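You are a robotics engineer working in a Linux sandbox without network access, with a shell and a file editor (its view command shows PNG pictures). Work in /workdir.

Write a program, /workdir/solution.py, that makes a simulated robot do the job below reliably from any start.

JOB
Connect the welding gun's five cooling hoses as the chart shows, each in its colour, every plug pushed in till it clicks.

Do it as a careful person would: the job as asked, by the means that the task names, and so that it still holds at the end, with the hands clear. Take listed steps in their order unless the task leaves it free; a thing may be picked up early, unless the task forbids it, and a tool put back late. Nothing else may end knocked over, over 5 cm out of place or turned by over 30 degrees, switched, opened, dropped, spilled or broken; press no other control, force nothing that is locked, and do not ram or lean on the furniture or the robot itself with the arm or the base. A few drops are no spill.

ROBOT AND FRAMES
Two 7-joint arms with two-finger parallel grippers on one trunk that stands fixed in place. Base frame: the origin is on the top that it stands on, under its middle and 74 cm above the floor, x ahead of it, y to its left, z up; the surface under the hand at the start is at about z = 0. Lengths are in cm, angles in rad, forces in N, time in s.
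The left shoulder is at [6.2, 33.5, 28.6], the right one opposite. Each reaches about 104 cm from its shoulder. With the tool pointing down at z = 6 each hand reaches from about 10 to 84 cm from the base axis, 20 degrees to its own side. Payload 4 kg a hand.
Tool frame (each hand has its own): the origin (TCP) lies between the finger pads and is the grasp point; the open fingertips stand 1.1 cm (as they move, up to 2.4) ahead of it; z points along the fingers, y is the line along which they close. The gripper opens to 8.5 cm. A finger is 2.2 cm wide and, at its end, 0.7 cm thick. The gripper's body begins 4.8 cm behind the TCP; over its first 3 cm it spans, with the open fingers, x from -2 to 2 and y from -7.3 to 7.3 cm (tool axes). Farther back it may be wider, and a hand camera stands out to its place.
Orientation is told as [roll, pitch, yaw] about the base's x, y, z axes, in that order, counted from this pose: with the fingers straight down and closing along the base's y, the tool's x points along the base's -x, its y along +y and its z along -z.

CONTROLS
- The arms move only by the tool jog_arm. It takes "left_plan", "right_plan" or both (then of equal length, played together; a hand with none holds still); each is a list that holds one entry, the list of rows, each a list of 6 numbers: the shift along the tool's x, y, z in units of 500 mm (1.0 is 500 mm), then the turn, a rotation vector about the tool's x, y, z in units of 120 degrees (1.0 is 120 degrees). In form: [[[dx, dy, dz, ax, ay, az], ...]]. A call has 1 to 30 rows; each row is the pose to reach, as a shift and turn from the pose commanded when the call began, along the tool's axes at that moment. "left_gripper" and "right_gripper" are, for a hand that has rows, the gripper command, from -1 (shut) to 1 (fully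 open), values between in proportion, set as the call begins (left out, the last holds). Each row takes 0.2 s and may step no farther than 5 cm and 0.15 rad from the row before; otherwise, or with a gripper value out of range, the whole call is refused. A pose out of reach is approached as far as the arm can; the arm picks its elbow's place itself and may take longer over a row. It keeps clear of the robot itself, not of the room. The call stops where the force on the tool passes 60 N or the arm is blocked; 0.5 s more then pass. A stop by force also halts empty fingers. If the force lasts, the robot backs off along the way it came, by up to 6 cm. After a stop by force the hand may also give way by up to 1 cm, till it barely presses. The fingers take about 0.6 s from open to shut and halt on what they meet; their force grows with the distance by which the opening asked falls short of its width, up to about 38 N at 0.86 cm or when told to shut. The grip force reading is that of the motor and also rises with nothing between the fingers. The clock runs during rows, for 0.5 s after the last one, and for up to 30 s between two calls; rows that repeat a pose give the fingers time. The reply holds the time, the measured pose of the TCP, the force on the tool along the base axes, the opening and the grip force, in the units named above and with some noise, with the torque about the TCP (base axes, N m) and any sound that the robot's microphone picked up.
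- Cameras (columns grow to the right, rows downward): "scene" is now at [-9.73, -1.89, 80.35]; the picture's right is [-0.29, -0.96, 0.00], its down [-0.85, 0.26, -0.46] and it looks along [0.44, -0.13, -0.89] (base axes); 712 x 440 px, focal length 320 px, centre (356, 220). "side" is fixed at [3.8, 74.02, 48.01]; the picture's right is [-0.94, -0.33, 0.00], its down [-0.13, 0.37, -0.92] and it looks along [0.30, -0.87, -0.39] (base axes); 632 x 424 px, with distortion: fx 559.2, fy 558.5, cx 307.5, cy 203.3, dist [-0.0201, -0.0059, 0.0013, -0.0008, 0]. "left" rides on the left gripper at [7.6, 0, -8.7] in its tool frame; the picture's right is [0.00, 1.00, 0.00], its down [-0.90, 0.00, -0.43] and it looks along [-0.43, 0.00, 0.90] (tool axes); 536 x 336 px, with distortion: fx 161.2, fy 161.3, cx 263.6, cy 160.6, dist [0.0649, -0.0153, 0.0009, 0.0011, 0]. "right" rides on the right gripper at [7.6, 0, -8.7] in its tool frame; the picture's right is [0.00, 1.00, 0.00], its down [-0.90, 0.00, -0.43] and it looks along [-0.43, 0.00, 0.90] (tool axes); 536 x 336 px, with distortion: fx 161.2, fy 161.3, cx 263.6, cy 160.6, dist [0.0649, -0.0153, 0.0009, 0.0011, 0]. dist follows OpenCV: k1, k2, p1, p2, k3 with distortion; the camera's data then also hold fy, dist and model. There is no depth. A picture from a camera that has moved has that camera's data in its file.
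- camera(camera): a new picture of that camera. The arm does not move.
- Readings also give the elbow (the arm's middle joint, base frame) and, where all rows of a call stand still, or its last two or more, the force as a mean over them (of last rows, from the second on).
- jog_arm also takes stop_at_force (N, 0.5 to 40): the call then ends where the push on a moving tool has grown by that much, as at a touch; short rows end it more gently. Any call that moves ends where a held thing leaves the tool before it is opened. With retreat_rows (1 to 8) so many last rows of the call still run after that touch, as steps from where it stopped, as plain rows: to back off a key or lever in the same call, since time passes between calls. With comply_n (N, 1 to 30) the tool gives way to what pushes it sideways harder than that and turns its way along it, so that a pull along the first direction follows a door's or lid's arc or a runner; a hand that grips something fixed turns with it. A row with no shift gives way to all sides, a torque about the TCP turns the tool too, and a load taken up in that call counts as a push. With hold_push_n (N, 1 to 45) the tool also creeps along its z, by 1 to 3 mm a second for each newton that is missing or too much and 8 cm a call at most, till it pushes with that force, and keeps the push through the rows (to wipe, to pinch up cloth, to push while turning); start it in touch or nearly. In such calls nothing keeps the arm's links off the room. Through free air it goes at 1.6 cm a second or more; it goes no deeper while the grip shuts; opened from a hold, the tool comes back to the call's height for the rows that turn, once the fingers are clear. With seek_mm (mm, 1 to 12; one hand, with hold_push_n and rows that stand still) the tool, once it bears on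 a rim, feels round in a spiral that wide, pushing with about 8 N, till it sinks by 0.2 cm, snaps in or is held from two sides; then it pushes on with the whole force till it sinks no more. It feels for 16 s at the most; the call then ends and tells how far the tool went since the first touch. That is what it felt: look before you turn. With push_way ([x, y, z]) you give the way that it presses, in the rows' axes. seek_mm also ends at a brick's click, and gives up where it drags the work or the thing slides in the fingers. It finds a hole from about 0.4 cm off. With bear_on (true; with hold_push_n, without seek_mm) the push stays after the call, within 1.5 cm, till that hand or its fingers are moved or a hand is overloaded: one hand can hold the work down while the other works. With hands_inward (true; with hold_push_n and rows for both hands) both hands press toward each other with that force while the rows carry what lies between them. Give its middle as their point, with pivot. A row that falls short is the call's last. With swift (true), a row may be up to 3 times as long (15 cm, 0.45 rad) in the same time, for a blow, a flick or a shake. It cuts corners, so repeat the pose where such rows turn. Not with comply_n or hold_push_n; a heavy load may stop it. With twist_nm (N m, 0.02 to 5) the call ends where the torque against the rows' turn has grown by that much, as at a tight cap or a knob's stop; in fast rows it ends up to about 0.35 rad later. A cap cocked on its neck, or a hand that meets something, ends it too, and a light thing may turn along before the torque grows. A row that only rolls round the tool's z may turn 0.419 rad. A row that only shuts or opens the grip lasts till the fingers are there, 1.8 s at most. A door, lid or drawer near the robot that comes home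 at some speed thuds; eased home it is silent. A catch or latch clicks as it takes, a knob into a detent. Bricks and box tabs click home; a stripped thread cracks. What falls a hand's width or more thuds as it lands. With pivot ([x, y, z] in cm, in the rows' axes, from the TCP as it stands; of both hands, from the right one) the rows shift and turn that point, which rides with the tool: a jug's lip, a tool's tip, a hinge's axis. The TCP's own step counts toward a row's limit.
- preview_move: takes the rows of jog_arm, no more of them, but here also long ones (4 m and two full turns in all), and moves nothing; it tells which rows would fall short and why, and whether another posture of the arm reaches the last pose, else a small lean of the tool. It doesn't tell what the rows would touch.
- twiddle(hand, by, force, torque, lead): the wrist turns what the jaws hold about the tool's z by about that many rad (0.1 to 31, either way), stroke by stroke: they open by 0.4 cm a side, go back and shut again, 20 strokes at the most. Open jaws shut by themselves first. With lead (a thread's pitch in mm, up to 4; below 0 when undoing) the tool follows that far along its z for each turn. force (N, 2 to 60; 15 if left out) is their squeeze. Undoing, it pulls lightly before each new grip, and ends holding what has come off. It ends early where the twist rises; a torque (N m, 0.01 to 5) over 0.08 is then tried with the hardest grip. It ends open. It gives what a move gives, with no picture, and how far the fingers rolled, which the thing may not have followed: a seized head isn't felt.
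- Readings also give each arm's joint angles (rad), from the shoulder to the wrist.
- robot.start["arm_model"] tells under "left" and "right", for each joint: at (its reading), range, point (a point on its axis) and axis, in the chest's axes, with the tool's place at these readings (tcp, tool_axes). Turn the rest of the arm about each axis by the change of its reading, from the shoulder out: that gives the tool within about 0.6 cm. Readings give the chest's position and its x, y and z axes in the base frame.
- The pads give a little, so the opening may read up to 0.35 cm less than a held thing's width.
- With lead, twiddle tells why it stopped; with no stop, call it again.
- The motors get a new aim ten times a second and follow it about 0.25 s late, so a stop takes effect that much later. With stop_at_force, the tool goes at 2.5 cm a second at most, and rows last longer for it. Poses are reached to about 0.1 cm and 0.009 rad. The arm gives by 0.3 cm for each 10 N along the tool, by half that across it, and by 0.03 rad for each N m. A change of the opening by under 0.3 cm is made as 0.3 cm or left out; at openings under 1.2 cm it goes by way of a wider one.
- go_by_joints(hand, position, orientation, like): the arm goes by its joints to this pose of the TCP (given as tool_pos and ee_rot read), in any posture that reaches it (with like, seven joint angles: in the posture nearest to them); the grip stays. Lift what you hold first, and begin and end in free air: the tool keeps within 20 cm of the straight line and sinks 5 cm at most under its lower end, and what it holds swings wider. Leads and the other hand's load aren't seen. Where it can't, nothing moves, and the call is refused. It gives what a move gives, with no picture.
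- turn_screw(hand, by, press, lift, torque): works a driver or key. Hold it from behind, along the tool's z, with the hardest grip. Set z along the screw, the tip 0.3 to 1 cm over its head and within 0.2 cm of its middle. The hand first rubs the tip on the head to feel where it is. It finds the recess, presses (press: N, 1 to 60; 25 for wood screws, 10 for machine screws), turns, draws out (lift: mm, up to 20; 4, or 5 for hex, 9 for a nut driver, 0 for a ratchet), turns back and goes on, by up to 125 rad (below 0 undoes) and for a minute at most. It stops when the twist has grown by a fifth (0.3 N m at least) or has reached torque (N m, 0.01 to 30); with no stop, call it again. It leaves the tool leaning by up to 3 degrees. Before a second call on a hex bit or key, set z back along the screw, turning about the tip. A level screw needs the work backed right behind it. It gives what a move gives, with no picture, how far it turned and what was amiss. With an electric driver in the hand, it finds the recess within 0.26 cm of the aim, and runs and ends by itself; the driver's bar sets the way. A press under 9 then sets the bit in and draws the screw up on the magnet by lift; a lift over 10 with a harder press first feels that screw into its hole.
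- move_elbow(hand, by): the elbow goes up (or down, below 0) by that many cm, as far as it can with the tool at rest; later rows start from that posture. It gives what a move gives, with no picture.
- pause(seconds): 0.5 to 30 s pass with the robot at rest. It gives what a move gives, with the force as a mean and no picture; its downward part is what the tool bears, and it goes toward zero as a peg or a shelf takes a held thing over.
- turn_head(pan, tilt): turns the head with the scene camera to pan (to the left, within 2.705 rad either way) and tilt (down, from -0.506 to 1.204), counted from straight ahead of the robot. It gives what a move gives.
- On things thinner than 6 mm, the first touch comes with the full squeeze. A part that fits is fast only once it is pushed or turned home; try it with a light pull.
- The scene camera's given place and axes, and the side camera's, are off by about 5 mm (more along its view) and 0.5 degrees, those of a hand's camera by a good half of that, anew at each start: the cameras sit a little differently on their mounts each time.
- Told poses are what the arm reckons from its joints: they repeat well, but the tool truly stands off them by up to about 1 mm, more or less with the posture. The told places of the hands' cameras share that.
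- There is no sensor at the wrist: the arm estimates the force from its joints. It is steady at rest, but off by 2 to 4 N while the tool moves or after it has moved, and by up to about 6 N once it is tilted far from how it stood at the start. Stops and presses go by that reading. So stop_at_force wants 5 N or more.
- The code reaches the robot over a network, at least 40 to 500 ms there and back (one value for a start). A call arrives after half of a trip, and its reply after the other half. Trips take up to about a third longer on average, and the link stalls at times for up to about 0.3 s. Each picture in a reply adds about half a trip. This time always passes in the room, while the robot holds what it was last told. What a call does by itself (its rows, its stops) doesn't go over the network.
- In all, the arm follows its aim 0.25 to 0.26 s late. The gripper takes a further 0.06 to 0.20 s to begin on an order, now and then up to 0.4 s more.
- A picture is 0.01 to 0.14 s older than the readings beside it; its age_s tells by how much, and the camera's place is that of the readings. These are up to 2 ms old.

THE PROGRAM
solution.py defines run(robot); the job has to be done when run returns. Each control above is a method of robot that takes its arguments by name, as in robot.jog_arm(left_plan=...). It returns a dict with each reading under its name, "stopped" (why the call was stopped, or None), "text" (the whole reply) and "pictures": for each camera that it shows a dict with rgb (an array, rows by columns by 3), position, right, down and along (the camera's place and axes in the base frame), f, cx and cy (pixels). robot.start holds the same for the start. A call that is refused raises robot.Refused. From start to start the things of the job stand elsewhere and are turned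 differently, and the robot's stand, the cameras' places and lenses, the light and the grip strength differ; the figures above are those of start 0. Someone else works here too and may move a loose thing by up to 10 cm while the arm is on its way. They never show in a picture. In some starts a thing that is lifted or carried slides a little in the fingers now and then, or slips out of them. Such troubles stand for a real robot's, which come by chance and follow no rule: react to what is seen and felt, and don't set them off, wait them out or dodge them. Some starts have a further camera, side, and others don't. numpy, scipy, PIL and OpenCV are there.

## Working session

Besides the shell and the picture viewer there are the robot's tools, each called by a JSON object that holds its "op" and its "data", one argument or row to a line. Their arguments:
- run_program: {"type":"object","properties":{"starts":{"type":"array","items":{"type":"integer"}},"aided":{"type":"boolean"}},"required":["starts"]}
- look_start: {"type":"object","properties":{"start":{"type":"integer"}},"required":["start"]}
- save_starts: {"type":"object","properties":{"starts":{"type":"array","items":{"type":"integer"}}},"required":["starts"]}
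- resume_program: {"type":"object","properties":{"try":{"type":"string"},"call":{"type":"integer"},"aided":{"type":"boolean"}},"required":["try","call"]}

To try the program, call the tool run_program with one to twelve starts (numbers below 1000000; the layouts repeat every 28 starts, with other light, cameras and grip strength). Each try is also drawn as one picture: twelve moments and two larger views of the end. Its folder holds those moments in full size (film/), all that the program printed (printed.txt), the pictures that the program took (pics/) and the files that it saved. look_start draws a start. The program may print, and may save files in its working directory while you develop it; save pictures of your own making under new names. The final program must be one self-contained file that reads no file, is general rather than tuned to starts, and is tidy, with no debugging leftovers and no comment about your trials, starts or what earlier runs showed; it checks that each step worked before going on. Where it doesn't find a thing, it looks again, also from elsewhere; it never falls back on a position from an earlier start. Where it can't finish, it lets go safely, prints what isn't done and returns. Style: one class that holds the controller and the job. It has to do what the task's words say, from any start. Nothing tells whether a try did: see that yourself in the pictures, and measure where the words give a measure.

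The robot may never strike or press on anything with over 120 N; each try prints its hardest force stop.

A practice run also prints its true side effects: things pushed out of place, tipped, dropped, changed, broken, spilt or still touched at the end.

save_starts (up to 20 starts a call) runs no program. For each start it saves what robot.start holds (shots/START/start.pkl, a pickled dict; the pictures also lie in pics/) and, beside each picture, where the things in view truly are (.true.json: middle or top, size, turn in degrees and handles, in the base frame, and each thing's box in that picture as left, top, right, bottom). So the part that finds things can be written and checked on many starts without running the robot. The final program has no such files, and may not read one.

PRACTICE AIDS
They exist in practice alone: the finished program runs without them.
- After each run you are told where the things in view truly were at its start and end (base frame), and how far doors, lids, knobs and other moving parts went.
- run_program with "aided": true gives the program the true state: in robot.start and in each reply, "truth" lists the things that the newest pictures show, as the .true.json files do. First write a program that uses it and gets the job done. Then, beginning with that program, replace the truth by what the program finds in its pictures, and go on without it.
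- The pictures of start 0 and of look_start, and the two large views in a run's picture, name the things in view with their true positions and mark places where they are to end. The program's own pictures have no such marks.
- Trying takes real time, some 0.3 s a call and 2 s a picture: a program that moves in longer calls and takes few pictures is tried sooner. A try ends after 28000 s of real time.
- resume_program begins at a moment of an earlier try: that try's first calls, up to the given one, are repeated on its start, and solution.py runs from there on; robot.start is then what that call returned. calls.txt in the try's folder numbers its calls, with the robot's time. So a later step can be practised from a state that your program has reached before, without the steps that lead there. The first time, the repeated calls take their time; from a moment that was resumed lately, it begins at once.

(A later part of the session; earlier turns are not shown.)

```bash
cd /workdir && wc -l src/*.py && cat src/00_head.py src/10_motion.py src/20_camera.py
```

```text
  110 src/00_head.py
  191 src/10_motion.py
  107 src/20_camera.py
  160 src/30_gun.py
  294 src/40_hoses.py
  290 src/50_plan.py
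  266 src/60_act.py
 1418 total
"""Connects the five cooling hoses of the welding gun as its chart shows.

Each round looks the bench over with both hand cameras and then does one thing:
it plugs in one end of a hose, or lays an awkward end where it can be taken well.

Lengths are in cm, angles in rad and forces in N.  A "stance" of a hand is
[x, y, z, yaw, lean, roll]: the place of the fingertips, the heading of what
they hold, how far they point forward along it and how far they roll round it.
"""
import itertools
from types import SimpleNamespace

import cv2
import numpy as np
from scipy.optimize import least_squares
from scipy.spatial.distance import cdist
from scipy.spatial.transform import Rotation
from scipy.special import expit

# The chart: colour, left port, right port, in an order in which the hoses tangle little.
CHART = (("yellow", "F", "G"), ("blue", "D", "J"), ("red", "B", "K"), ("blue", "C", "E"), ("red", "A", "H"))
INNER_PORTS = "EH"
PORT_COLOUR = {name: colour for colour, *names in CHART for name in names}
HOSE_LENGTH = {"yellow": 30.0, "blue": 43.0, "red": 54.0}
HOSE_RADIUS = 0.38
BEND_COST = 5.0
CREDIBLE = 0.8

# Hues as log ratios of red and of blue to green.  The brass nipples look yellow.
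HUES = {"red": (0.8, -0.08), "blue": (-0.38, 0.43), "yellow": (0.19, -0.68)}
COLOURS = tuple(HUES)

# The gun in its own frame: x into it, y to the left, from the table under the mouth of port A.
PORTS = {"A": (0.0, 4.5), "B": (-4.3, 4.5), "C": (-8.6, 4.5), "D": (-12.9, 4.5),
         "E": (-19.0, 6.0), "F": (-24.0, 6.0), "G": (-30.0, 9.2), "H": (-34.3, 9.2),
         "J": (-39.3, 3.6), "K": (-43.6, 3.6)}
LABELS = np.array([(0.55, side, height + 2.18) for side, height in PORTS.values()])
BRASS, GREEN, COPPER = (0.22, -0.65), (-0.07, -0.22), (0.5, -0.5)
GUN_BLOCKS = (((0.6, -15.3, 1.0), (5.0, 2.1, 8.2), BRASS),
              ((0.6, -27.0, 1.0), (11.6, -15.9, 11.9), GREEN),
              ((0.6, -36.5, 7.7), (5.3, -27.4, 12.7), COPPER),
              ((0.6, -45.9, 1.0), (5.3, -27.4, 7.1), COPPER))
GUN_FITTINGS = (((0.2, -50.5, 0.0), (13.0, 4.0, 1.0)), ((1.8, -52.0, 2.5), (4.2, -36.0, 12.6)),
                ((0.1, -44.2, 3.0), (0.6, 0.6, 6.6)))

# Boxes to keep out of: chart, caddy and wall in the gun's frame; post, arm bases and upper arms in the base frame.
WALL = -81.0
BENCH = (((12, -44, 0), (30, 0, 45)), ((-50, 16.5, 0), (15, 70, 6.5)), ((-60, -99, 0), (30, WALL, 99)))
STAND = (((-8, -5.5, 0), (9, 5.5, 14)), ((-8, -4, 0), (5, 4, 80)),
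         ((0, 27.5, 0), (12, 39.5, 25)), ((0, -39.5, 0), (12, -27.5, 25)),
         ((0, 25, 25), (15, 42, 70)), ((0, -42, 25), (15, -25, 70)))
WRIST_LINE = 18.0

# A plug's parts along its axis, from the middle of its sleeve: from, to, radius.
SLEEVE_RADIUS, SLEEVE_HALF, NIPPLE_TIP, FERRULE_END = 0.8, 1.4, 3.0, -2.2
PLUG_PARTS = {"nipple": (SLEEVE_HALF, NIPPLE_TIP, 0.39), "sleeve": (-SLEEVE_HALF, SLEEVE_HALF, SLEEVE_RADIUS),
              "ferrule": (FERRULE_END, -SLEEVE_HALF, 0.48), "hose": (-9.0, FERRULE_END, 0.35)}

# Corrections to try when a plug will not enter: sideways, up, lean.
PROBES = ((0, 0, 0), (0, 0.17, 0), (0, -0.17, 0), (-0.17, 0, 0), (0.17, 0, 0), (0, 0, 0.06), (0, 0, -0.06),
          (0.14, 0.2, 0), (-0.14, -0.2, 0), (-0.14, 0.2, 0), (0.14, -0.2, 0), (0, 0, 0.12), (0, 0, -0.12),
          (0, 0.36, 0), (0, -0.36, 0))

HANDS = ("left", "right")
OTHER = {"left": "right", "right": "left"}
SIDE = {"left": 1, "right": -1}
UPPER_ARM, FOREARM, WRIST, FINGERTIP = 42.0, 31.4, 31.0, 2.4
CAMERA = np.array([7.6, 0.0, -8.7])
FINGERS_DOWN = np.diag([-1.0, 1.0, -1.0])
CAMERA_AHEAD = np.diag([1.0, -1.0, -1.0])
READY_GAP = 2.4
USUAL_POSTURE = (0.2, 0.2, 0.0, 1.7, 0.0, 1.3, 0.0)
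# Ways to pinch a hose and a sleeve: the opening on the way down, how near the tips go to the table, and a cost.
HOSE_PINCHES = ((READY_GAP, 0.1, 0.0), (1.5, 0.1, 1.5), (READY_GAP, 0.8, 2.5))
SLEEVE_PINCHES = ((READY_GAP, 0.05, 0.0), (2.05, 0.05, 1.0), (2.2, 0.7, 1.0))
LEANS = (0.15, 0.3, 0.45, 0.6)
HOVER, CARRY_HEIGHT, TRAVEL_HEIGHT = 8.0, 12.0, 17.0
LABEL_PICTURES, SURVEY_PICTURES = 5, 5
ROUNDS = 60


class Trouble(Exception):
    """A step did not work out."""


class HoseJob:
    """The controller and the job."""

    def __init__(self, robot):
        self.robot = robot
        self.now = dict(robot.start)
        chest = np.array(robot.start["chest position"])
        self.shoulder = {hand: chest + robot.start["arm_model"][hand]["point"][1] for hand in HANDS}
        self.mount = {hand: np.zeros(6) for hand in HANDS}
        self.grey = {}
        self.chance = np.random.default_rng(1)
        self.gun = None
        self.outlooks = {}
        self.views = []
        self.plugs = []
        self.pairs = np.zeros((0, 2, 3))
        self.seated = {}
        self.clicked = set()
        self.untraced = np.zeros((0, 4))
        self.bad_spots = np.zeros((0, 2))
        self.used_spots = np.zeros((0, 2))
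        self.bad_ports = []
        self.tries = []
        self.held = None

    # ------------------------------------------------------------------ motion

    @staticmethod
    def wrap(angle):
        return (angle + np.pi) % (2 * np.pi) - np.pi

    @staticmethod
    def unit(vectors):
        return vectors / np.linalg.norm(vectors, axis=-1, keepdims=True)

    @staticmethod
    def direction(yaw, pitch):
        flat = np.cos(pitch)
        return np.stack(np.broadcast_arrays(np.cos(yaw) * flat, np.sin(yaw) * flat, np.sin(pitch)), -1)

    @staticmethod
    def heading(vectors):
        return np.arctan2(vectors[..., 1], vectors[..., 0])

    @staticmethod
    def pose_of(stance):
        """The TCP and the tool axes of a stance, or of an array of stances."""
        stance = np.asarray(stance, float)
        turns = stance[..., [3, 5, 4]] * [1, 1, -1]
        axes = Rotation.from_euler("ZXY", turns).as_matrix() @ CAMERA_AHEAD
        return stance[..., :3] - FINGERTIP * axes[..., 2], axes

    def backed(self, stance, distance):
        """Stances drawn back along the fingers."""
        along = self.pose_of(stance)[1][..., 2]
        return stance - np.concatenate([along * np.expand_dims(distance, -1), 0 * along], -1)

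    def pose(self, hand):
        axes = Rotation.from_euler("xyz", self.now[hand + "_ee_rot"]).as_matrix() @ FINGERS_DOWN
        return np.array(self.now[hand + "_tool_pos"]), axes

    def stance(self, hand):
        """The present stance, its yaw counted the way in which the wrist is wound."""
        tcp, axes = self.pose(hand)
        yaw, roll, lean = Rotation.from_matrix(axes @ CAMERA_AHEAD).as_euler("ZXY") * [1, 1, -1]
        joints = self.now[hand + "_joint angles"]
        forearm = tcp - WRIST * axes[:, 2] - self.now[hand + "_elbow"]
        wound = joints[6] + joints[4] * np.cos(joints[5])
        guess = self.heading(forearm) - SIDE[hand] * wound
        return np.r_[tcp + FINGERTIP * axes[:, 2], guess + self.wrap(yaw - guess), lean, roll]

    def gap(self, hand):
        return self.now[hand + "_finger_gap"]

    def force(self, hand):
        return np.array(self.now[hand + "_wrist_force"])

    def jog(self, hand, rows, gap=None, **options):
        """One call of jog_arm; the rows hold shifts (cm) and turns (rad) in the tool's axes."""
        options[hand + "_plan"] = [(np.asarray(rows) / ([50.0] * 3 + [np.radians(120)] * 3)).tolist()]
        if gap is not None:
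            options[hand + "_gripper"] = float(np.clip(gap / 4.25 - 1, -1, 1))
        self.now = self.robot.jog_arm(**options)
        return self.now

    def rows_to(self, hand, stances):
        tcp, axes = self.pose(hand)
        places, turned = self.pose_of(stances)
        return np.hstack([(places - tcp) @ axes, Rotation.from_matrix(axes.T @ turned).as_rotvec()])

    def spread(self, way, step, turn=0.13):
        """Stances along a way, close enough together for one row each."""
        stances = []
        for start, end in zip(way, way[1:]):
            change = np.asarray(end) - start
            angle = np.linalg.norm(change[3:]) + 0.3 * np.abs(change[4:]).sum()
            shift = np.linalg.norm(change[:3]) + FINGERTIP * np.abs(change[4:]).sum()
            count = int(np.ceil(max(shift / step, angle / turn, 1)))
            stances.extend(start + change * k / count for k in range(1, count + 1))
        return np.array(stances)

    def glide(self, hand, way, step=4.0, **options):
        """Takes a hand through these stances.  Tells whether it arrived without a stop."""
        path = self.spread([self.stance(hand), *way], step)
        for part in np.array_split(path, -(-len(path) // 24)):
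            if self.jog(hand, self.rows_to(hand, part), **options)["stopped"]:
                return False
            left = self.rows_to(hand, part[-1:])[0]
            if np.linalg.norm(left[:3]) > 1.5 or np.linalg.norm(left[3:]) > 0.09:
                return False
        return True

    def move(self, hand, way, step=4.0):
        if not self.glide(hand, way, step):
            raise Trouble(f"the {hand} hand did not get through")

    def set_gap(self, hand, gap):
        self.jog(hand, np.zeros((2, 6)), gap)

    def arm_to(self, hand, stances):
        """From the shoulder to the wrist."""
        tcp, axes = self.pose_of(stances)
        return tcp - WRIST * axes[..., 2] - self.shoulder[hand]

    def reach_margin(self, hand, stances):
        """How far (cm) the wrist stays inside what it reaches without the upper arm tipping backward."""
        arm = self.arm_to(hand, stances)
        distance = np.linalg.norm(arm, axis=-1)
        upright = np.hypot(np.linalg.norm(arm[..., :2], axis=-1), arm[..., 2] - UPPER_ARM) - FOREARM
        wound = np.abs(np.asarray(stances)[..., 3] - self.heading(arm))
        return np.min([distance - 25.5, 72.0 - distance, upright, 15 * (2.7 - wound)], axis=0)

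    def wrist_bend(self, hand, stances):
        """How far the hand is bent in from the line of the forearm; the wrist flips where this passes zero."""
        arm = self.arm_to(hand, stances)
        distance, outward = np.linalg.norm(arm, axis=-1), self.unit(arm * [1, 1, 0])
        cos = (distance ** 2 + FOREARM ** 2 - UPPER_ARM ** 2) / (2 * distance * FOREARM)
        along = self.pose_of(stances)[1][..., 2]
        forearm = np.arcsin(arm[..., 2] / distance) - np.arccos(np.clip(cos, -1, 1))
        return forearm + np.pi / 2 - np.arctan2((along * outward).sum(-1), -along[..., 2])

    def eased(self, hand, way):
        """A way in short steps, the hand tilted and turned about its fingertips where it would not reach."""
        stances = self.spread([self.stance(hand), *way], 3.9, 0.128)
        for _ in range(5):
            arm = self.arm_to(hand, stances)
            flat, height, bearing = np.linalg.norm(arm[:, :2], axis=1), arm[:, 2], self.heading(arm)
            near, far = (np.sqrt(np.maximum(limit ** 2 - height ** 2, 0)) for limit in (27.5, 70.0))
            upright = 3 + np.sqrt(np.maximum(FOREARM ** 2 - np.maximum(UPPER_ARM - height, 0) ** 2, 0))
            wanted = np.clip(flat, np.maximum(near, upright), far)
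            tilt = np.clip((wanted - flat) / (WRIST + FINGERTIP), -0.15, 0.15)
            x, y, _ = (arm + self.shoulder[hand]).T
            line = WRIST_LINE + np.interp(-SIDE[hand] * y, (15, 25), (0, 3))
            ahead = np.clip((line - x) / (WRIST + FINGERTIP), 0, 0.15)
            yaw = stances[:, 3] = np.clip(stances[:, 3], bearing - 2.7, bearing + 2.7)
            stances[:, 4] -= tilt * np.cos(bearing - yaw) + ahead * np.cos(yaw)
            stances[:, 5] -= tilt * np.sin(bearing - yaw) - ahead * np.sin(yaw)
        return list(stances)

    def travel(self, hand, goal, gap=READY_GAP):
        """Takes an empty hand to a goal, high over the hoses.  Tells whether it arrived."""
        way = [np.r_[end[:2], max(end[2], TRAVEL_HEIGHT), end[3:]] for end in (self.stance(hand), goal)]
        return self.glide(hand, self.eased(hand, way + [goal]), gap=gap)

    def unwind(self, hand):
        """Brings an arm that has got into a bad posture back into its usual one."""
        home = np.array([self.shoulder[hand][0] + 32, self.shoulder[hand][1], 24, 0, 0, 0])
        self.travel(hand, home)
        tcp, axes = self.pose_of(home)
        turns = Rotation.from_matrix(axes @ FINGERS_DOWN).as_euler("xyz")
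        try:
            self.now = self.robot.go_by_joints(hand=hand, position=tcp.tolist(), orientation=turns.tolist(),
                                               like=list(USUAL_POSTURE))
        except self.robot.Refused as refusal:
            print(refusal)

    def reach(self, hand, goal, gap=READY_GAP):
        """Travels to a goal, a second time if the arm falls short or ends up twisted."""
        if self.travel(hand, goal, gap):
            joints = self.now[hand + "_joint angles"]
            if abs(joints[2]) < 1.6 and abs(joints[4]) < 2.2 and joints[5] > -0.5:
                return True
        self.unwind(hand)
        return self.travel(hand, goal, gap)

    def park(self, hand, aside):
        """Takes a hand at least that far out on its own side, with the elbow up."""
        here = self.stance(hand)
        if SIDE[hand] * here[1] < aside - 2 or here[2] < TRAVEL_HEIGHT - 1:
            ahead = np.interp(aside, (50, 75), (35, 22))
            self.reach(hand, np.array([ahead, SIDE[hand] * aside, 22, SIDE[hand] * 0.5, 0, 0]))
        joints = self.now[hand + "_joint angles"]
        if abs(joints[1] * np.sin(joints[2])) > 0.25:
            self.now = self.robot.move_elbow(hand=hand, by=20)

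    def make_room(self, hand, stances):
        """Takes the other hand out of the way of this one, as it stands and at these stances."""
        centres, radii = self.hand_balls([self.stance(hand), *stances])
        farthest = min(-WALL - 3 - self.gun[1], 75) if hand == "left" else 75
        self.park(OTHER[hand], np.clip((radii - SIDE[hand] * centres[..., 1]).max() + 18, 32, farthest))

    def looking_from(self, camera, turns):
        """The stances, turned by this yaw, lean and roll, that bring the hand's camera to these places."""
        stances = np.concatenate([np.zeros_like(turns), turns], -1).astype(float)
        tcp, axes = self.pose_of(stances)
        stances[..., :3] = camera - tcp - axes @ CAMERA
        return stances

    def sight(self, stances, points):
        """The rays from the hand's camera at each stance to the points, and which ones it sees."""
        tcp, axes = self.pose_of(stances)
        rays = points - (tcp + axes @ CAMERA)[:, None]
        forward, across, down = np.moveaxis(rays @ axes, -1, 0)
        depth = np.maximum(0.9 * down - 0.43 * forward, 0.01)
        row, column = (-0.9 * forward - 0.43 * down) / depth, np.abs(across) / depth
        return rays, (depth > 5) & (column < 1.3) & (row > -0.8) & (row < np.maximum(0.06, 0.55 * column - 0.15))
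    # ----------------------------------------------------------------- cameras

    def look(self, camera):
        """A new picture, with its camera's place corrected as far as that is known."""
        picture = self.robot.camera(camera=camera)["pictures"][camera]
        view = SimpleNamespace(
            camera=camera, rgb=np.asarray(picture["rgb"], np.float32),
            told_origin=np.array(picture["position"], float),
            told_axes=np.array([picture[key] for key in ("right", "down", "along")], float).T,
            focal=np.array([picture["f"], picture.get("fy", picture["f"])]),
            centre=np.array([picture["cx"], picture["cy"]]),
            dist=np.array(picture.get("dist", np.zeros(5)), float))
        view.free, view.labels = np.ones(view.rgb.shape[:2], np.float32), {}
        self.place(view, np.zeros(6))
        if camera in HANDS:
            view.tcp, view.tool = self.pose(camera)
            self.hide_fingers(view, self.gap(camera) / 2)
            self.place(view, self.mount[camera])
            self.hide_hand(view, OTHER[camera])
        return view

    @staticmethod
    def place(view, error):
        view.axes = view.told_axes @ Rotation.from_rotvec(error[:3]).as_matrix()
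        view.origin = view.told_origin + view.told_axes @ error[3:]

    def hide_fingers(self, view, half_gap):
        side = np.array([(1.2, half_gap + 1.3, 3.1), (1.7, half_gap + 1.7, -0.2),
                         (1.7, half_gap + 3.6, -1.3), (1.9, 7.6, -5.8)])
        outline = np.vstack([side[::-1] * [1, -1, 1], side])
        corners = self.project(view, view.tcp + outline @ view.tool.T)
        cv2.fillPoly(view.free, [np.vstack([corners, [[9000, 9000], [-9000, 9000]]]).astype(np.int32)], 0)

    def hide_hand(self, view, hand):
        """Leaves out what the other hand covers in a picture."""
        tcp, axes = self.pose(hand)
        half = self.gap(hand) / 2
        parts = [((-5, -5, -36), (5, 5, -8.5)), ((-6.5, -5.5, -18), (10.5, 5.5, -8))]
        for side in (1, -1):
            parts += [((-1.25, side * half, -1.5), (1.25, side * (half + 0.85), FINGERTIP + 0.15)),
                      ((-1.5, 0, -3.5), (1.5, side * (half + 3.0), -1.6)),
                      ((-2.2, 0, -8.5), (2.2, side * 7.3, -3.5))]
        for low, high in parts:
            self.blank(view, view.free, tcp + self.corners(low, high) @ axes.T)

    @staticmethod
    def corners(low, high):
        return np.array(list(itertools.product(*zip(low, high))), float)

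    def blank(self, view, image, corners):
        """Zeroes the outline of a convex thing."""
        corners = corners[(corners - view.origin) @ view.axes[:, 2] > 1]
        if len(corners) > 2:
            pixels = np.int32(np.clip(self.project(view, corners), -2000, 2000) * 8)
            cv2.fillConvexPoly(image, cv2.convexHull(pixels), 0, shift=3)

    @staticmethod
    def project(view, points):
        """Pixels of points; what the lens cannot see falls far outside the picture."""
        local = (points - view.origin) @ view.axes
        depth = np.maximum(local[..., 2], 1e-3)
        x, y = np.clip(local[..., 0] / depth, -50, 50), np.clip(local[..., 1] / depth, -50, 50)
        k1, k2, p1, p2, k3 = view.dist
        square = np.minimum(x * x + y * y, 4.5)
        scale = 1 + square * (k1 + square * (k2 + square * k3))
        bent = np.stack([x * scale + 2 * p1 * x * y + p2 * (square + 2 * x * x),
                         y * scale + 2 * p2 * x * y + p1 * (square + 2 * y * y)], -1)
        return bent * view.focal + view.centre

    @staticmethod
    def sample(image, pixels):
        """The values of an image at any array of pixels, zero outside it."""
        flat = pixels.reshape(-1, 2).astype(np.float32)
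        count = len(flat)
        padded = np.zeros((count // 1024 + 1, 1024, 2), np.float32)
        padded.reshape(-1, 2)[:count] = flat
        values = cv2.remap(image, padded, None, cv2.INTER_LINEAR)
        return values.reshape(-1, *image.shape[2:])[:count].reshape(pixels.shape[:-1] + image.shape[2:])

    def chroma(self, view):
        """Log ratios of red and of blue to green, with the grey table as zero."""
        light = np.log(view.rgb + 6)
        ratios = light[..., [0, 2]] - light[..., [1]]
        if view.camera not in self.grey:
            table = np.stack(np.meshgrid(np.arange(8.0, 40), np.arange(-55.0, 15), 0.0), -1).reshape(-1, 3)
            pixels = self.project(view, table)
            seen = self.sample(view.free, pixels) > 0.99
            if seen.sum() < 300:
                return ratios
            self.grey[view.camera] = np.median(self.sample(ratios, pixels[seen]), axis=0)
        return ratios - self.grey[view.camera]

    @staticmethod
    def likeness(ratios, hue, full):
        """From 0 to 1: how much each pixel has this hue; that share of its strength counts in full."""
        along, across = ratios @ np.float32(hue), ratios @ np.float32([-hue[1], hue[0]])
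        strength = np.clip(along / np.float32(full * np.dot(hue, hue)), 0, 1)
        return strength * np.exp(-(np.arctan2(across, along) / 0.4) ** 4)

    def hues_at(self, view, points):
        """How red, blue and yellow the points look, and whether they are in sight at all."""
        if not hasattr(view, "hues"):
            ratios = cv2.GaussianBlur(self.chroma(view), (0, 0), 0.5)
            layers = [self.likeness(ratios, hue, 0.9) * view.free for hue in HUES.values()]
            self.blank(view, layers[COLOURS.index("yellow")], self.from_gun(self.corners(*GUN_BLOCKS[0][:2])))
            view.hues = np.dstack(layers + [view.free])
        return self.sample(view.hues, self.project(view, points))
```

```bash
cd /workdir && cat src/30_gun.py src/40_hoses.py
```

```text
    # --------------------------------------------------------------------- gun

    def from_gun(self, points, gun=None):
        """Points of the gun's frame in the base frame; gun is its x, y and yaw."""
        x, y, yaw = np.moveaxis(self.gun if gun is None else gun, -1, 0)
        u, v, z = np.moveaxis(np.asarray(points, float), -1, 0)
        cos, sin = np.cos(yaw), np.sin(yaw)
        return np.stack(np.broadcast_arrays(x + cos * u - sin * v, y + sin * u + cos * v, z), -1)

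    def to_gun(self, points):
        return (points - [*self.gun[:2], 0]) @ Rotation.from_rotvec([0, 0, self.gun[2]]).as_matrix()

    def at_port(self, name, short):
        """Where the middle of a plug is on the axis of a port, that much short of its seat."""
        return self.from_gun(np.stack(np.broadcast_arrays(-SLEEVE_HALF - short, *PORTS[name]), -1))

    def match_blocks(self, views, near, span):
        """The pose at which the gun's brass, green and copper blocks fit the pictures, and how well."""
        maps = []
        for view in views:
            ratios = cv2.GaussianBlur(self.chroma(view), (0, 0), 0.7)
            for low, high, colour in GUN_BLOCKS:
                like = self.likeness(ratios, colour, 0.6) * view.free
                edges = ((low[0] + 0.3, high[2]), (high[0] - 0.3, high[2]), (low[0], low[2] + 0.4))
                points = [(u, v, z) for v in np.linspace(low[1] + 0.3, high[1] - 0.3, 6) for u, z in edges]
                maps.append((view, like, np.array(points)))
        best = np.array(near, float)
        for reach, step in ((span, (1.5, 1.5, 0.05)), ((2, 2, 0.06), (0.25, 0.25, 0.01))):
            steps = [np.arange(-a, a + b / 2, b) for a, b in zip(reach, step)]
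            poses = best + np.stack(np.meshgrid(*steps), -1).reshape(-1, 1, 3)
            score = np.mean([self.sample(like, self.project(view, self.from_gun(points, poses))).mean(1)
                             for view, like, points in maps], axis=0)
            best = poses[score.argmax(), 0]
        return best, score.max()

    def find_gun(self):
        for head in (None, (-0.25, 0.95), (0.35, 0.95), (-0.8, 0.95)):
            if head:
                for hand in HANDS:
                    self.park(hand, 55)
                self.now = self.robot.turn_head(pan=head[0], tilt=head[1])
            gun, score = self.match_blocks([self.look("scene")], (50, 10, 0), (24, 42, 0.3))
            if score > 0.5:
                self.gun = gun
                return
        raise Trouble("the welding gun was not found")

    def find_labels(self, view, slack):
        """Pixels of the white port labels that lie within slack of where they are expected."""
        cell = 0.07
        v, z = np.meshgrid(np.arange(8, -52, -cell), np.arange(18, -1, -cell))
        pixels = self.project(view, self.from_gun(np.stack([np.full_like(v, LABELS[0, 0]), v, z], -1)))
        white = self.sample(np.ascontiguousarray(view.rgb[..., 2]), pixels)
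        seen = cv2.erode(self.sample(view.free, pixels), np.ones((37, 41))) > 0.99
        across, up = np.abs(np.meshgrid(np.arange(-19, 20) * cell, np.arange(-17, 18) * cell))
        plate = cv2.GaussianBlur(np.float32((across < 1.04) & (up < 0.9)), (0, 0), 2)
        round_letter = np.float32((across > 0.58) | (up > 0.74))
        match = cv2.matchTemplate(white, plate, cv2.TM_CCOEFF_NORMED, mask=round_letter)
        match = np.pad(np.nan_to_num(match, nan=0, posinf=0, neginf=0), ((17, 17), (19, 19))) * seen
        cells = np.int32(([18, 8] - LABELS[:, [2, 1]]) / cell)

        def window(image, middle, half):
            return image[middle[0] - half:middle[0] + half + 1, middle[1] - half:middle[1] + half + 1]

        half = int(slack / cell)
        loose = cv2.GaussianBlur(cv2.dilate(np.clip(match, 0, 1) ** 4, np.ones((7, 7))), (0, 0), 3)
        total = sum(window(loose, middle, half) for middle in cells)
        shift = np.array(np.unravel_index(total.argmax(), total.shape)) - half
        found = {}
        for number, middle in enumerate(cells):
            near = window(match, middle + shift, 8)
            peak = middle + shift - 8 + np.unravel_index(near.argmax(), near.shape)
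            top = window(match, peak, 1)
            if top.min() > 0.7 and top[1, 1] == top.max():
                lines = (top[1], top[:, 1])
                fine = [(a - c) / (2 * (a - 2 * b + c) - 1e-9) for a, b, c in lines]
                found[number] = self.sample(pixels.astype(np.float32), peak[::-1] + np.array(fine))
        return found

    def fit_gun(self, views, guess):
        """Finds the gun's pose and how each camera sits on its hand, from the labels.  Tells whether they fit."""
        start, spread = np.r_[guess, np.zeros(12)], np.r_[5, 5, 0.2, np.tile([0.006] * 3 + [0.35] * 3, 2)]

        def errors(state):
            self.gun, self.mount = state[:3], dict(zip(HANDS, state[3:].reshape(2, 6)))
            pixels = []
            for view in views:
                self.place(view, self.mount[view.camera])
                expected = self.project(view, self.from_gun(LABELS))
                pixels += [expected[number] - pixel for number, pixel in view.labels.items()]
            return np.reshape(pixels, (-1, 2))

        def misfit(state):
            off = errors(state).ravel() / 0.3
            return np.r_[(state - start) / spread, off / (1 + off ** 2 / 4) ** 0.25]

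        state = start
        for slack in (2.5, 1.2, 0.5):
            errors(state)
            for view in views:
                view.labels = self.find_labels(view, slack)
            state = least_squares(misfit, state).x
        close = np.linalg.norm(errors(state), axis=1) < 1.0
        cameras = np.array([view.camera for view in views for _ in view.labels])
        return (all(close[cameras == hand].sum() >= 11 for hand in HANDS) and close.mean() > 0.8
                and np.abs((state - start) / spread).max() < 5)

    def camera_stances(self, hand, low, high, count):
        """Stances by chance in which a hand can take pictures; the limits are those of its camera's place and turns."""
        x, y, z, yaw, lean, roll = self.chance.uniform(low, high, (count, 6)).T
        cameras = np.column_stack([x, self.gun[1] - 24 + SIDE[hand] * y, z])
        stances = self.looking_from(cameras, np.column_stack([SIDE[hand] * yaw, lean, roll]))
        wrists = self.arm_to(hand, stances) + self.shoulder[hand]
        usable = (self.reach_margin(hand, stances) > 3) & (self.wrist_bend(hand, stances) > 0.2)
        return stances[usable & (wrists[:, 0] > WRIST_LINE) & (self.clearance(stances) > 4)]

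    def label_outlooks(self, hand):
        """Stances whose pictures of the labels together tell best how the gun stands and the camera sits."""
        stances = self.camera_stances(hand, (self.gun[0] - 20, -8, 23, -1.8, -0.2, -0.3),
                                      (self.gun[0] - 10, 34, 30, 1.8, 0.5, 0.3), 6000)
        labels = self.from_gun(LABELS)
        rays, seen = self.sight(stances, labels)
        distance = np.linalg.norm(rays, axis=-1)
        seen &= (rays[..., 0] > 0.4 * distance) & (stances[:, 2:3] > 11)
        axes = self.pose_of(stances)[1].transpose(0, 2, 1)[:, None]
        shifts = [np.eye(3)[:2], np.cross([0, 0, 0.05], labels - labels.mean(0))[:, None],
                  0.006 * np.cross(axes, rays[:, :, None]), 0.35 * axes]
        shown = np.concatenate([np.cross(shift, rays[:, :, None]) for shift in shifts], 2)
        gains = np.einsum("sl,slai,slbi->sab", seen / (0.002 * distance ** 2) ** 2, shown, shown)
        known, chosen = np.eye(9), []
        for _ in range(LABEL_PICTURES):
            chosen.append(np.linalg.det(known + gains).argmax())
            known = known + gains[chosen[-1]]
            gains[chosen[-1]] = 0
        return stances[chosen]

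    def measure_gun(self):
        """Shows the labels to both hand cameras from several sides."""
        rough, views = self.gun, []
        for _ in range(3):
            for hand in HANDS:
                views += self.look_from(hand, self.label_outlooks(hand))
            for view in views:
                self.place(view, np.zeros(6))
            nearer = self.match_blocks(views, rough, (4.5, 3, 0.05))[0]
            if any(self.fit_gun(views, guess) for guess in (nearer, nearer * [1, 1, 0], rough)):
                return
            self.gun = (rough + nearer) / 2
        raise Trouble("the gun's ports could not be measured")

    def look_from(self, hand, stances):
        """Pictures by a hand's camera from these stances, taken in the order of the shortest way."""
        self.make_room(hand, stances)
        ways = [np.vstack([self.stance(hand), *order]) for order in itertools.permutations(stances)]
        way = min(ways, key=lambda way: np.abs(np.diff(way, axis=0) * [1, 1, 1, 30, 30, 30]).max(1).sum())
        views = []
        for stance in way[1:]:
            self.reach(hand, stance)
            views.append(self.look(hand))
        return views
    # --------------------------------------------------------- hoses and plugs

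    def support(self, views, points, unseen=0.0):
        """From 0 to 1 for each colour: how well the pictures agree on a hose at each point."""
        total, seen = 0, 0
        for view in views:
            hues = self.hues_at(view, points)
            covered = np.minimum(hues[..., :3].sum(-1, keepdims=True), 1)
            total, seen = total + 0.45 * hues[..., :3] + 0.55 * covered, seen + hues[..., 3:]
        return (total + unseen * np.maximum(2 - seen, 0)) / np.maximum(seen, 2)

    def cloud(self, views, points, least):
        """Those of the points that lie in a hose, and its colour's number at each."""
        misses = np.zeros(len(points))
        for view in views:
            hues = self.hues_at(view, points)
            misses += np.maximum(hues[:, 3] - 2 * hues[:, :3].sum(1), 0)
            points, misses = points[misses < 2.3], misses[misses < 2.3]
        support = self.support(views, points)
        solid = (support.max(1) > least) & (self.gun_distance(points) > 0.7)
        return points[solid], support[solid].argmax(1)

    def bench_grid(self, step, heights):
        grid = np.stack(np.meshgrid(np.arange(-self.gun[0] - 4, 8, step), np.arange(-74, 17, step), heights), -1)
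        return self.from_gun(grid.reshape(-1, 3)).astype(np.float32)

    def plug_misfit(self, view, colour, at, axis, along, across):
        """How the picture differs from plugs at these poses, at spots along and across each one."""
        ray = at - view.origin
        distance = np.linalg.norm(ray, axis=-1, keepdims=True)
        cos = (ray * axis).sum(-1, keepdims=True) / distance
        sin = np.sqrt(np.maximum(1 - cos ** 2, 0.01))
        side = np.cross(ray, axis) / (distance * sin)
        blur = 0.5 * distance / view.focal[0]
        cover = {}
        for part, (low, high, radius) in PLUG_PARTS.items():
            bulge = np.sqrt(np.maximum(radius ** 2 - across ** 2, 0)) * np.abs(cos) / sin
            inside = np.minimum(along - low, high - along) + bulge
            cover[part] = expit((radius - np.abs(across)) / blur) * expit(inside * sin / blur)
        nipple, sleeve, ferrule, hose = cover.values()
        own = np.where(cos < 0, (sleeve + (1 - sleeve) * (1 - ferrule) * hose) * (1 - nipple),
                       hose + (1 - hose) * (1 - ferrule) * sleeve)
        brass = np.where(cos < 0, nipple, nipple * (1 - sleeve))
        spots = at[..., None, :] + along[:, None] * axis[..., None, :] + across[:, None] * side[..., None, :]
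        hues = self.hues_at(view, spots)
        seen, mine, yellow = hues[..., 3], hues[..., COLOURS.index(colour)], hues[..., COLOURS.index("yellow")]
        if colour == "yellow":
            shown, wanted = np.stack([mine, 0 * mine]), np.stack([np.minimum(own + 0.85 * brass, 1), 0 * mine])
        else:
            shown, wanted = np.stack([mine, yellow * (along > 1) * (np.abs(across) < 0.75)]), np.stack([own, 0.85 * brass])
        foreign = np.clip(hues[..., :3].sum(-1) - shown.sum(0), 0, 1)
        weight = seen * sin * (1 - 0.8 * foreign)
        return (shown - wanted * seen) * weight, wanted * weight

    def plug_score(self, views, colour, at, axis, step=0.3, front=3.9):
        """From 1 down: how well the pictures show plugs at these poses, as far forward as front."""
        along, across = np.meshgrid(np.arange(-3.5, front, 1.3 * step), np.arange(-1.2, 1.21, step))
        wrong, mass = 0, 0
        for view in views:
            misfit, wanted = self.plug_misfit(view, colour, at, axis, along.ravel(), across.ravel())
            wrong += (np.where(misfit > 0, 0.6, 1) * misfit ** 2).sum((0, -1))
            mass += (wanted ** 2).sum((0, -1))
        return 1 - wrong / (mass + 1e-6) - np.exp(-mass * step ** 2 / 0.4)

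    @staticmethod
    def plug(colour, at, axis, score=0.0):
        return SimpleNamespace(colour=colour, at=at, axis=axis, score=score, port=None, mate=None)

    def fit_plug(self, views, guess, step=0.3, firm=(0.3, 0.3, 0.3, 0.3, 10), frame=np.eye(3)):
        """The plug that fits best near a guess; firm holds its x, y, z, yaw and pitch in that frame."""
        along, across = np.meshgrid(np.arange(-2.9, 3.7, step), np.arange(-1.2, 1.21, step))
        pointing = guess.axis @ frame
        start = np.r_[guess.at @ frame, self.heading(pointing), np.arcsin(pointing[2])]

        def poses(states):
            return states[..., :3] @ frame.T, self.direction(states[..., 3], states[..., 4]) @ frame.T

        def misfit(states):
            at, axis = poses(states)
            parts = [self.plug_misfit(view, guess.colour, at, axis, along.ravel(), across.ravel())[0]
                     for view in views]
            aloft = at[:, 2:] - SLEEVE_RADIUS - 0.7 * np.abs(axis[:, 2:])
            resting = 5 * np.where(aloft < 0, aloft, np.tanh(aloft))
            return np.hstack([*np.concatenate(parts) * step / 0.3, (states - start) * firm, resting])

        state, nudges = start.copy(), np.diag([0.08, 0.08, 0.08, 0.04, 0.04])
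        for _ in range(14):
            errors = misfit(state + np.vstack([np.zeros(5), nudges, -nudges]))
            slopes = (errors[1:6] - errors[6:]) / 2
            change = np.linalg.solve(slopes @ slopes.T + 0.02 * np.eye(5), -slopes @ errors[0])
            state += np.clip(change, -4, 4) @ nudges
            if np.abs(change).max() < 0.05:
                break
        return self.plug(guess.colour, *poses(state), self.plug_score(views, guess.colour, *poses(state)))

    def plug_in_port(self, name):
        """The plug that the survey shows in a port, or None."""
        shorts = np.arange(-0.3, 1.7, 0.03)
        at, axis = np.broadcast_arrays(self.at_port(name, shorts), self.direction(self.gun[2], 0))
        scores = self.plug_score(self.views, PORT_COLOUR[name], at, axis, 0.2, front=0.2)
        best = scores.argmax()
        if scores[best] < 0.5:
            return None
        plug = self.plug(PORT_COLOUR[name], at[best], axis[best], 1.0)
        plug.port, plug.short = name, shorts[best]
        return plug

    def loose_plugs(self, points, colour, most):
        """The plugs that the survey shows among a colour's points: thick places at which their shape fits."""
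        number = COLOURS.index(colour)
        ring = self.direction(np.arange(8) * np.pi / 4, 0)
        inner, outer = (self.support(self.views, points[:, None] + radius * ring)[..., number]
                        for radius in (0.55, 1.5))
        thick = inner.mean(1) + np.minimum(inner, np.roll(inner, 4, 1)).min(1) - np.median(outer, 1)
        thick += self.support(self.views, points)[:, number] - 0.03 * points[:, 2]
        seeds = np.zeros((0, 3))
        for point in points[np.argsort(-thick)[:1500]]:
            if len(seeds) < 20 * (most + 1) and (np.abs(seeds - point).max(1) > 0.7).all():
                seeds = np.vstack([seeds, point])
        axes = self.direction(np.arange(20) * np.pi / 10, 0)
        scores = self.plug_score(self.views, colour, *np.broadcast_arrays(seeds[:, None], axes), 0.6)
        guesses = [self.plug(colour, seed, axes[row.argmax()], row.max()) for seed, row in zip(seeds, scores)]
        fits = [self.fit_plug(self.views, guess) for guess in self.distinct(guesses, 1.0)[:3 * most + 3]]
        fits = [plug for plug in fits if plug.score > 0.6 and self.gun_distance(plug.at) > 0.6]
        return self.distinct(fits, 1.3, list(self.seated.values()))[:most + 2]

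    @staticmethod
    def distinct(plugs, apart, known=()):
        """The best of each group of plugs that stand for the same one; low ones are likelier."""
        kept = list(known)
        for plug in sorted(plugs, key=lambda plug: 0.02 * plug.at[2] - plug.score):
            if all(np.linalg.norm((plug.at - other.at) * [1, 1, 0.5]) > apart for other in kept):
                kept.append(plug)
        return kept[len(known):]

    @staticmethod
    def overlap(points, route):
        """For each point, the cost of lying where another hose runs."""
        dense = np.vstack([route, (route[1:] + route[:-1]) / 2])
        return 3 * np.maximum(1 - cdist(points, dense).min(1, initial=np.inf) / 0.8, 0)

    def courses(self, plug, whole=False, taken=np.zeros((0, 3))):
        """The likeliest courses of the hose from a plug, to just short of its middle or whole, and their costs."""
        number = COLOURS.index(plug.colour)
        count = int(HOSE_LENGTH[plug.colour] / 3)
        step = HOSE_LENGTH[plug.colour] / (2 * count + 1)
        turns = np.array(list(itertools.product((0, -0.14, 0.14, -0.3, 0.3, -0.55, 0.55),
                                                (0, -0.2, 0.2, -0.45, 0.45))))
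        paths = (plug.at + FERRULE_END * plug.axis)[None, None]
        heading = np.array([[self.heading(-plug.axis), -np.arcsin(plug.axis[2])]])
        cost = np.zeros(1)
        for _ in range(2 * count + 1 if whole else count):
            heading = (heading[:, None] + turns).reshape(-1, 2)
            parent = np.repeat(np.arange(len(paths)), len(turns))
            stride = step * self.direction(*heading.T)
            ends = paths[parent, -1] + stride
            shown = self.support(self.views, np.stack([ends, ends - stride / 2]), unseen=0.5)[..., number]
            shown = np.maximum(shown, 0.55 * (self.box_distance(ends, *STAND) < 1))
            cost = (cost[:, None] + BEND_COST * (turns ** 2).sum(1)).ravel() + 2 * ((1 - shown) ** 2).sum(0)
            cost += 8 * np.maximum(HOSE_RADIUS - ends[:, 2], 0) ** 2 + 0.01 * ends[:, 2] + self.overlap(ends, taken)
            best = self.varied(cost, ends, heading[:, 0])
            paths, heading, cost = np.hstack([paths[parent[best]], ends[best, None]]), heading[best], cost[best]
        return SimpleNamespace(paths=paths, cost=cost, step=step)

    @staticmethod
    def varied(cost, ends, yaw):
        """The cheap courses to go on with, without too many that end at the same place."""
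        order = np.argsort(cost)
        fine = np.floor(np.column_stack([ends / 0.45, yaw / 0.35])) @ [1e9, 1e6, 1e3, 1]
        order = order[np.sort(np.unique(fine[order], return_index=True)[1])]
        coarse = np.floor(ends[order, :2] / 2.0) @ [1e3, 1]
        grouped = np.argsort(coarse, kind="stable")
        rank = np.arange(len(order)) - np.searchsorted(coarse[grouped], coarse[grouped])
        return order[grouped][np.argsort(cost[order[grouped]] + 1.2 * rank)[:300]]

    def far_end(self, plug, taken):
        """The plug at which a hose ends if it is followed all the way; its score is zero if it does not show."""
        whole = self.courses(plug, True, taken)
        cost = whole.cost + whole.paths[:, -1, 2]
        likely = np.repeat(np.argsort(cost)[:60], 3)
        ends = whole.paths[likely, -1]
        axis = self.unit((ends - whole.paths[likely, -2]) * [1, 1, 0])
        at = ends + (np.tile([-1, 0, 1], 60)[:, None] - FERRULE_END) * axis
        at[:, 2] = np.maximum(at[:, 2], SLEEVE_RADIUS)
        best = (self.plug_score(self.views, plug.colour, at, axis, 0.4) - 0.03 * cost[likely]).argmax()
        guess = self.plug(plug.colour, at[best], axis[best])
        fit = self.fit_plug(self.views, guess)
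        return fit if fit.score > 0.5 and np.linalg.norm(fit.at - guess.at) < 1.5 else guess

    def join(self, ends):
        """The best hose made of the half courses from two plugs."""
        one, other = (plug.halves for plug in ends)
        gap = other.paths[None, :, -1] - one.paths[:, None, -1]
        span = np.linalg.norm(gap, axis=-1) + 1e-6
        out, back = (self.unit(half.paths[:, -1] - half.paths[:, -2]) for half in (one, other))
        bends = 2 * (2 - (gap * (out[:, None] - back)).sum(-1) / span)
        cost = one.cost[:, None] + other.cost + BEND_COST * bends + ((span - one.step) / 0.5) ** 2
        first, second = np.unravel_index(cost.argmin(), cost.shape)
        middle = (one.paths[first, -1] + other.paths[second, -1]) / 2
        return SimpleNamespace(ends=ends, cost=cost.min(), route=np.vstack([one.paths[first], middle, other.paths[second, ::-1]]))

    def match(self, ends, count):
        """The likeliest hoses between these plugs, one or up to two; plugs that were a pair before tend to stay so."""
        for plug in ends:
            if not hasattr(plug, "halves"):
                plug.halves = self.courses(plug)
        hoses = [self.join(pair) for pair in itertools.combinations(ends, 2)]
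        trust = 40 if sum(bool(plug.port) for plug in ends) > 2 else 8
        for hose in hoses:
            worth = np.interp([plug.score for plug in hose.ends], (0.45, CREDIBLE, 0.88), (18, 27, 57)).sum()
            charted = any({plug.port for plug in hose.ends} == set(names) for _, *names in CHART)
            moved = np.linalg.norm(self.pairs - [plug.at for plug in hose.ends], axis=2).sum(1).min(initial=np.inf)
            hose.gain = worth + trust * charted + 18 * np.exp(-moved / 4) - hose.cost
        choices = [(0, [])] + [(hose.gain, [hose]) for hose in hoses]
        for one, other in itertools.combinations(hoses, 2):
            if count > 1 and len(set(map(id, one.ends + other.ends))) == 4:
                choices.append((one.gain + other.gain - self.overlap(one.route, other.route).sum(), [one, other]))
        return max(choices, key=lambda choice: choice[0])[1]

    def pair_up(self, ends, count):
        """Makes that many hoses of one colour's plugs and gives back the plugs that are real."""
        hoses = self.match(ends, count)
        credible = [plug for plug in ends if plug.score > CREDIBLE]
        clear = [hose for hose in hoses if hose.cost < 22 and min(plug.score for plug in hose.ends) > CREDIBLE]
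        if len(clear) < count:
            taken, settled = (clear[0].route, clear[0].ends) if clear else (np.zeros((0, 3)), ())
            far = [self.far_end(plug, taken) for plug in credible if all(plug is not end for end in settled)]
            ends = ends + self.distinct(far, 2.0, credible)
            hoses = self.match(ends, count)
        for plug in ends:
            plug.course = plug.halves.paths[plug.halves.cost.argmin()]
        for hose in hoses:
            (one, other), half = hose.ends, len(hose.route) // 2 + 1
            one.mate, one.course, other.mate, other.course = other, hose.route[:half], one, hose.route[::-1][:half]
        kept = [plug for plug in ends if plug.mate or plug.port]
        return kept + [plug for plug in credible if not (plug.mate or plug.port)][:max(2 * count - len(kept), 0)]

    def outline(self, plug):
        """A plug and its half of the hose as balls: x, y, z, radius."""
        along = np.array([2.6, 1.9, 1.0, 0.5, 0.0, -0.5, -1.0, -1.8])
        radii = np.where(np.abs(along) < SLEEVE_HALF, SLEEVE_RADIUS, HOSE_RADIUS)
        marks = np.arange(len(plug.course))
        hose = [np.interp(np.arange(0, marks[-1], 0.34), marks, values) for values in plug.course.T]
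        return np.vstack([np.column_stack([plug.at + along[:, None] * plug.axis, radii]),
                          np.column_stack([*hose, np.full_like(hose[0], HOSE_RADIUS)])])

    def read_survey(self):
        """Finds the plugs, the hoses and all that is in the fingers' way in the survey's pictures."""
        self.seated = {name: plug for name in PORTS if (plug := self.plug_in_port(name))}
        self.clicked &= {name for name, plug in self.seated.items() if plug.short < 0.35}
        points, colours = self.cloud(self.views, self.bench_grid(0.4, np.arange(0.8, 11.5, 0.4)), 0.6)
        self.plugs = []
        for number, colour in enumerate(COLOURS):
            count = list(PORT_COLOUR.values()).count(colour)
            ends = [plug for plug in self.seated.values() if plug.colour == colour]
            if len(ends) < count and (colours == number).any():
                ends += self.loose_plugs(points[colours == number], colour, count - len(ends))
            self.plugs += self.pair_up(ends, count // 2)
        pairs = [(plug.at, plug.mate.at) for plug in self.plugs if plug.mate and min(plug.score, plug.mate.score) > CREDIBLE]
        self.pairs = np.vstack([self.pairs, np.reshape(pairs, (-1, 2, 3))])
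        lying = self.cloud(self.views, self.bench_grid(0.25, HOSE_RADIUS), 0.8)[0]
        for balls in map(self.outline, self.plugs):
            lying = lying[(cdist(lying[:, :2], balls[:, :2]) - balls[:, 3]).min(1) > 0.35]
        self.untraced = np.column_stack([lying, np.full(len(lying), 0.2)])

    def choose_outlooks(self):
        """For each hand, stances whose pictures together fix a hose well, wherever and however it lies."""
        points = np.vstack([self.bench_grid(6.0, (1.0, 6.0)), *[self.at_port(name, np.arange(2)) for name in PORTS]])
        points = points[self.room_distance(points) > 0]
        options = {}
        for hand in HANDS:
            stances = self.camera_stances(hand, (18, -8, 28, -0.3, -0.2, -0.2),
                                          (self.gun[0] - 2, 40, 35, 1.7, 0.35, 0.2), 900)
            stances = stances[stances[:, 2] > TRAVEL_HEIGHT]
            rays, seen = self.sight(stances, points)
            across = self.unit(np.cross(rays[:, :, None], np.eye(3)[:2]))
            across *= (seen / np.linalg.norm(rays, axis=-1))[..., None, None]
            options[hand] = stances, across[..., None] * across[..., None, :]
        known, outlooks = np.eye(3) / 4000, {hand: [] for hand in HANDS}
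        for hand in HANDS * SURVEY_PICTURES:
            stances, gains = options[hand]
            best = (np.linalg.det(known + gains) ** -0.5 @ [1, 2]).sum(1).argmin()
            known = known + gains[best]
            outlooks[hand].append(stances[best])
        return outlooks

    def survey(self, again):
        """Looks the bench over; again adds pictures from other places to those of the last survey."""
        if again or not self.outlooks:
            self.outlooks = self.choose_outlooks()
        self.views = self.views[-2 * SURVEY_PICTURES:] if again else []
        for hand in sorted(HANDS, key=lambda hand: SIDE[hand] * (self.stance(hand)[1] - self.gun[1] + 22)):
            self.views += self.look_from(hand, self.outlooks[hand])
        self.read_survey()
```

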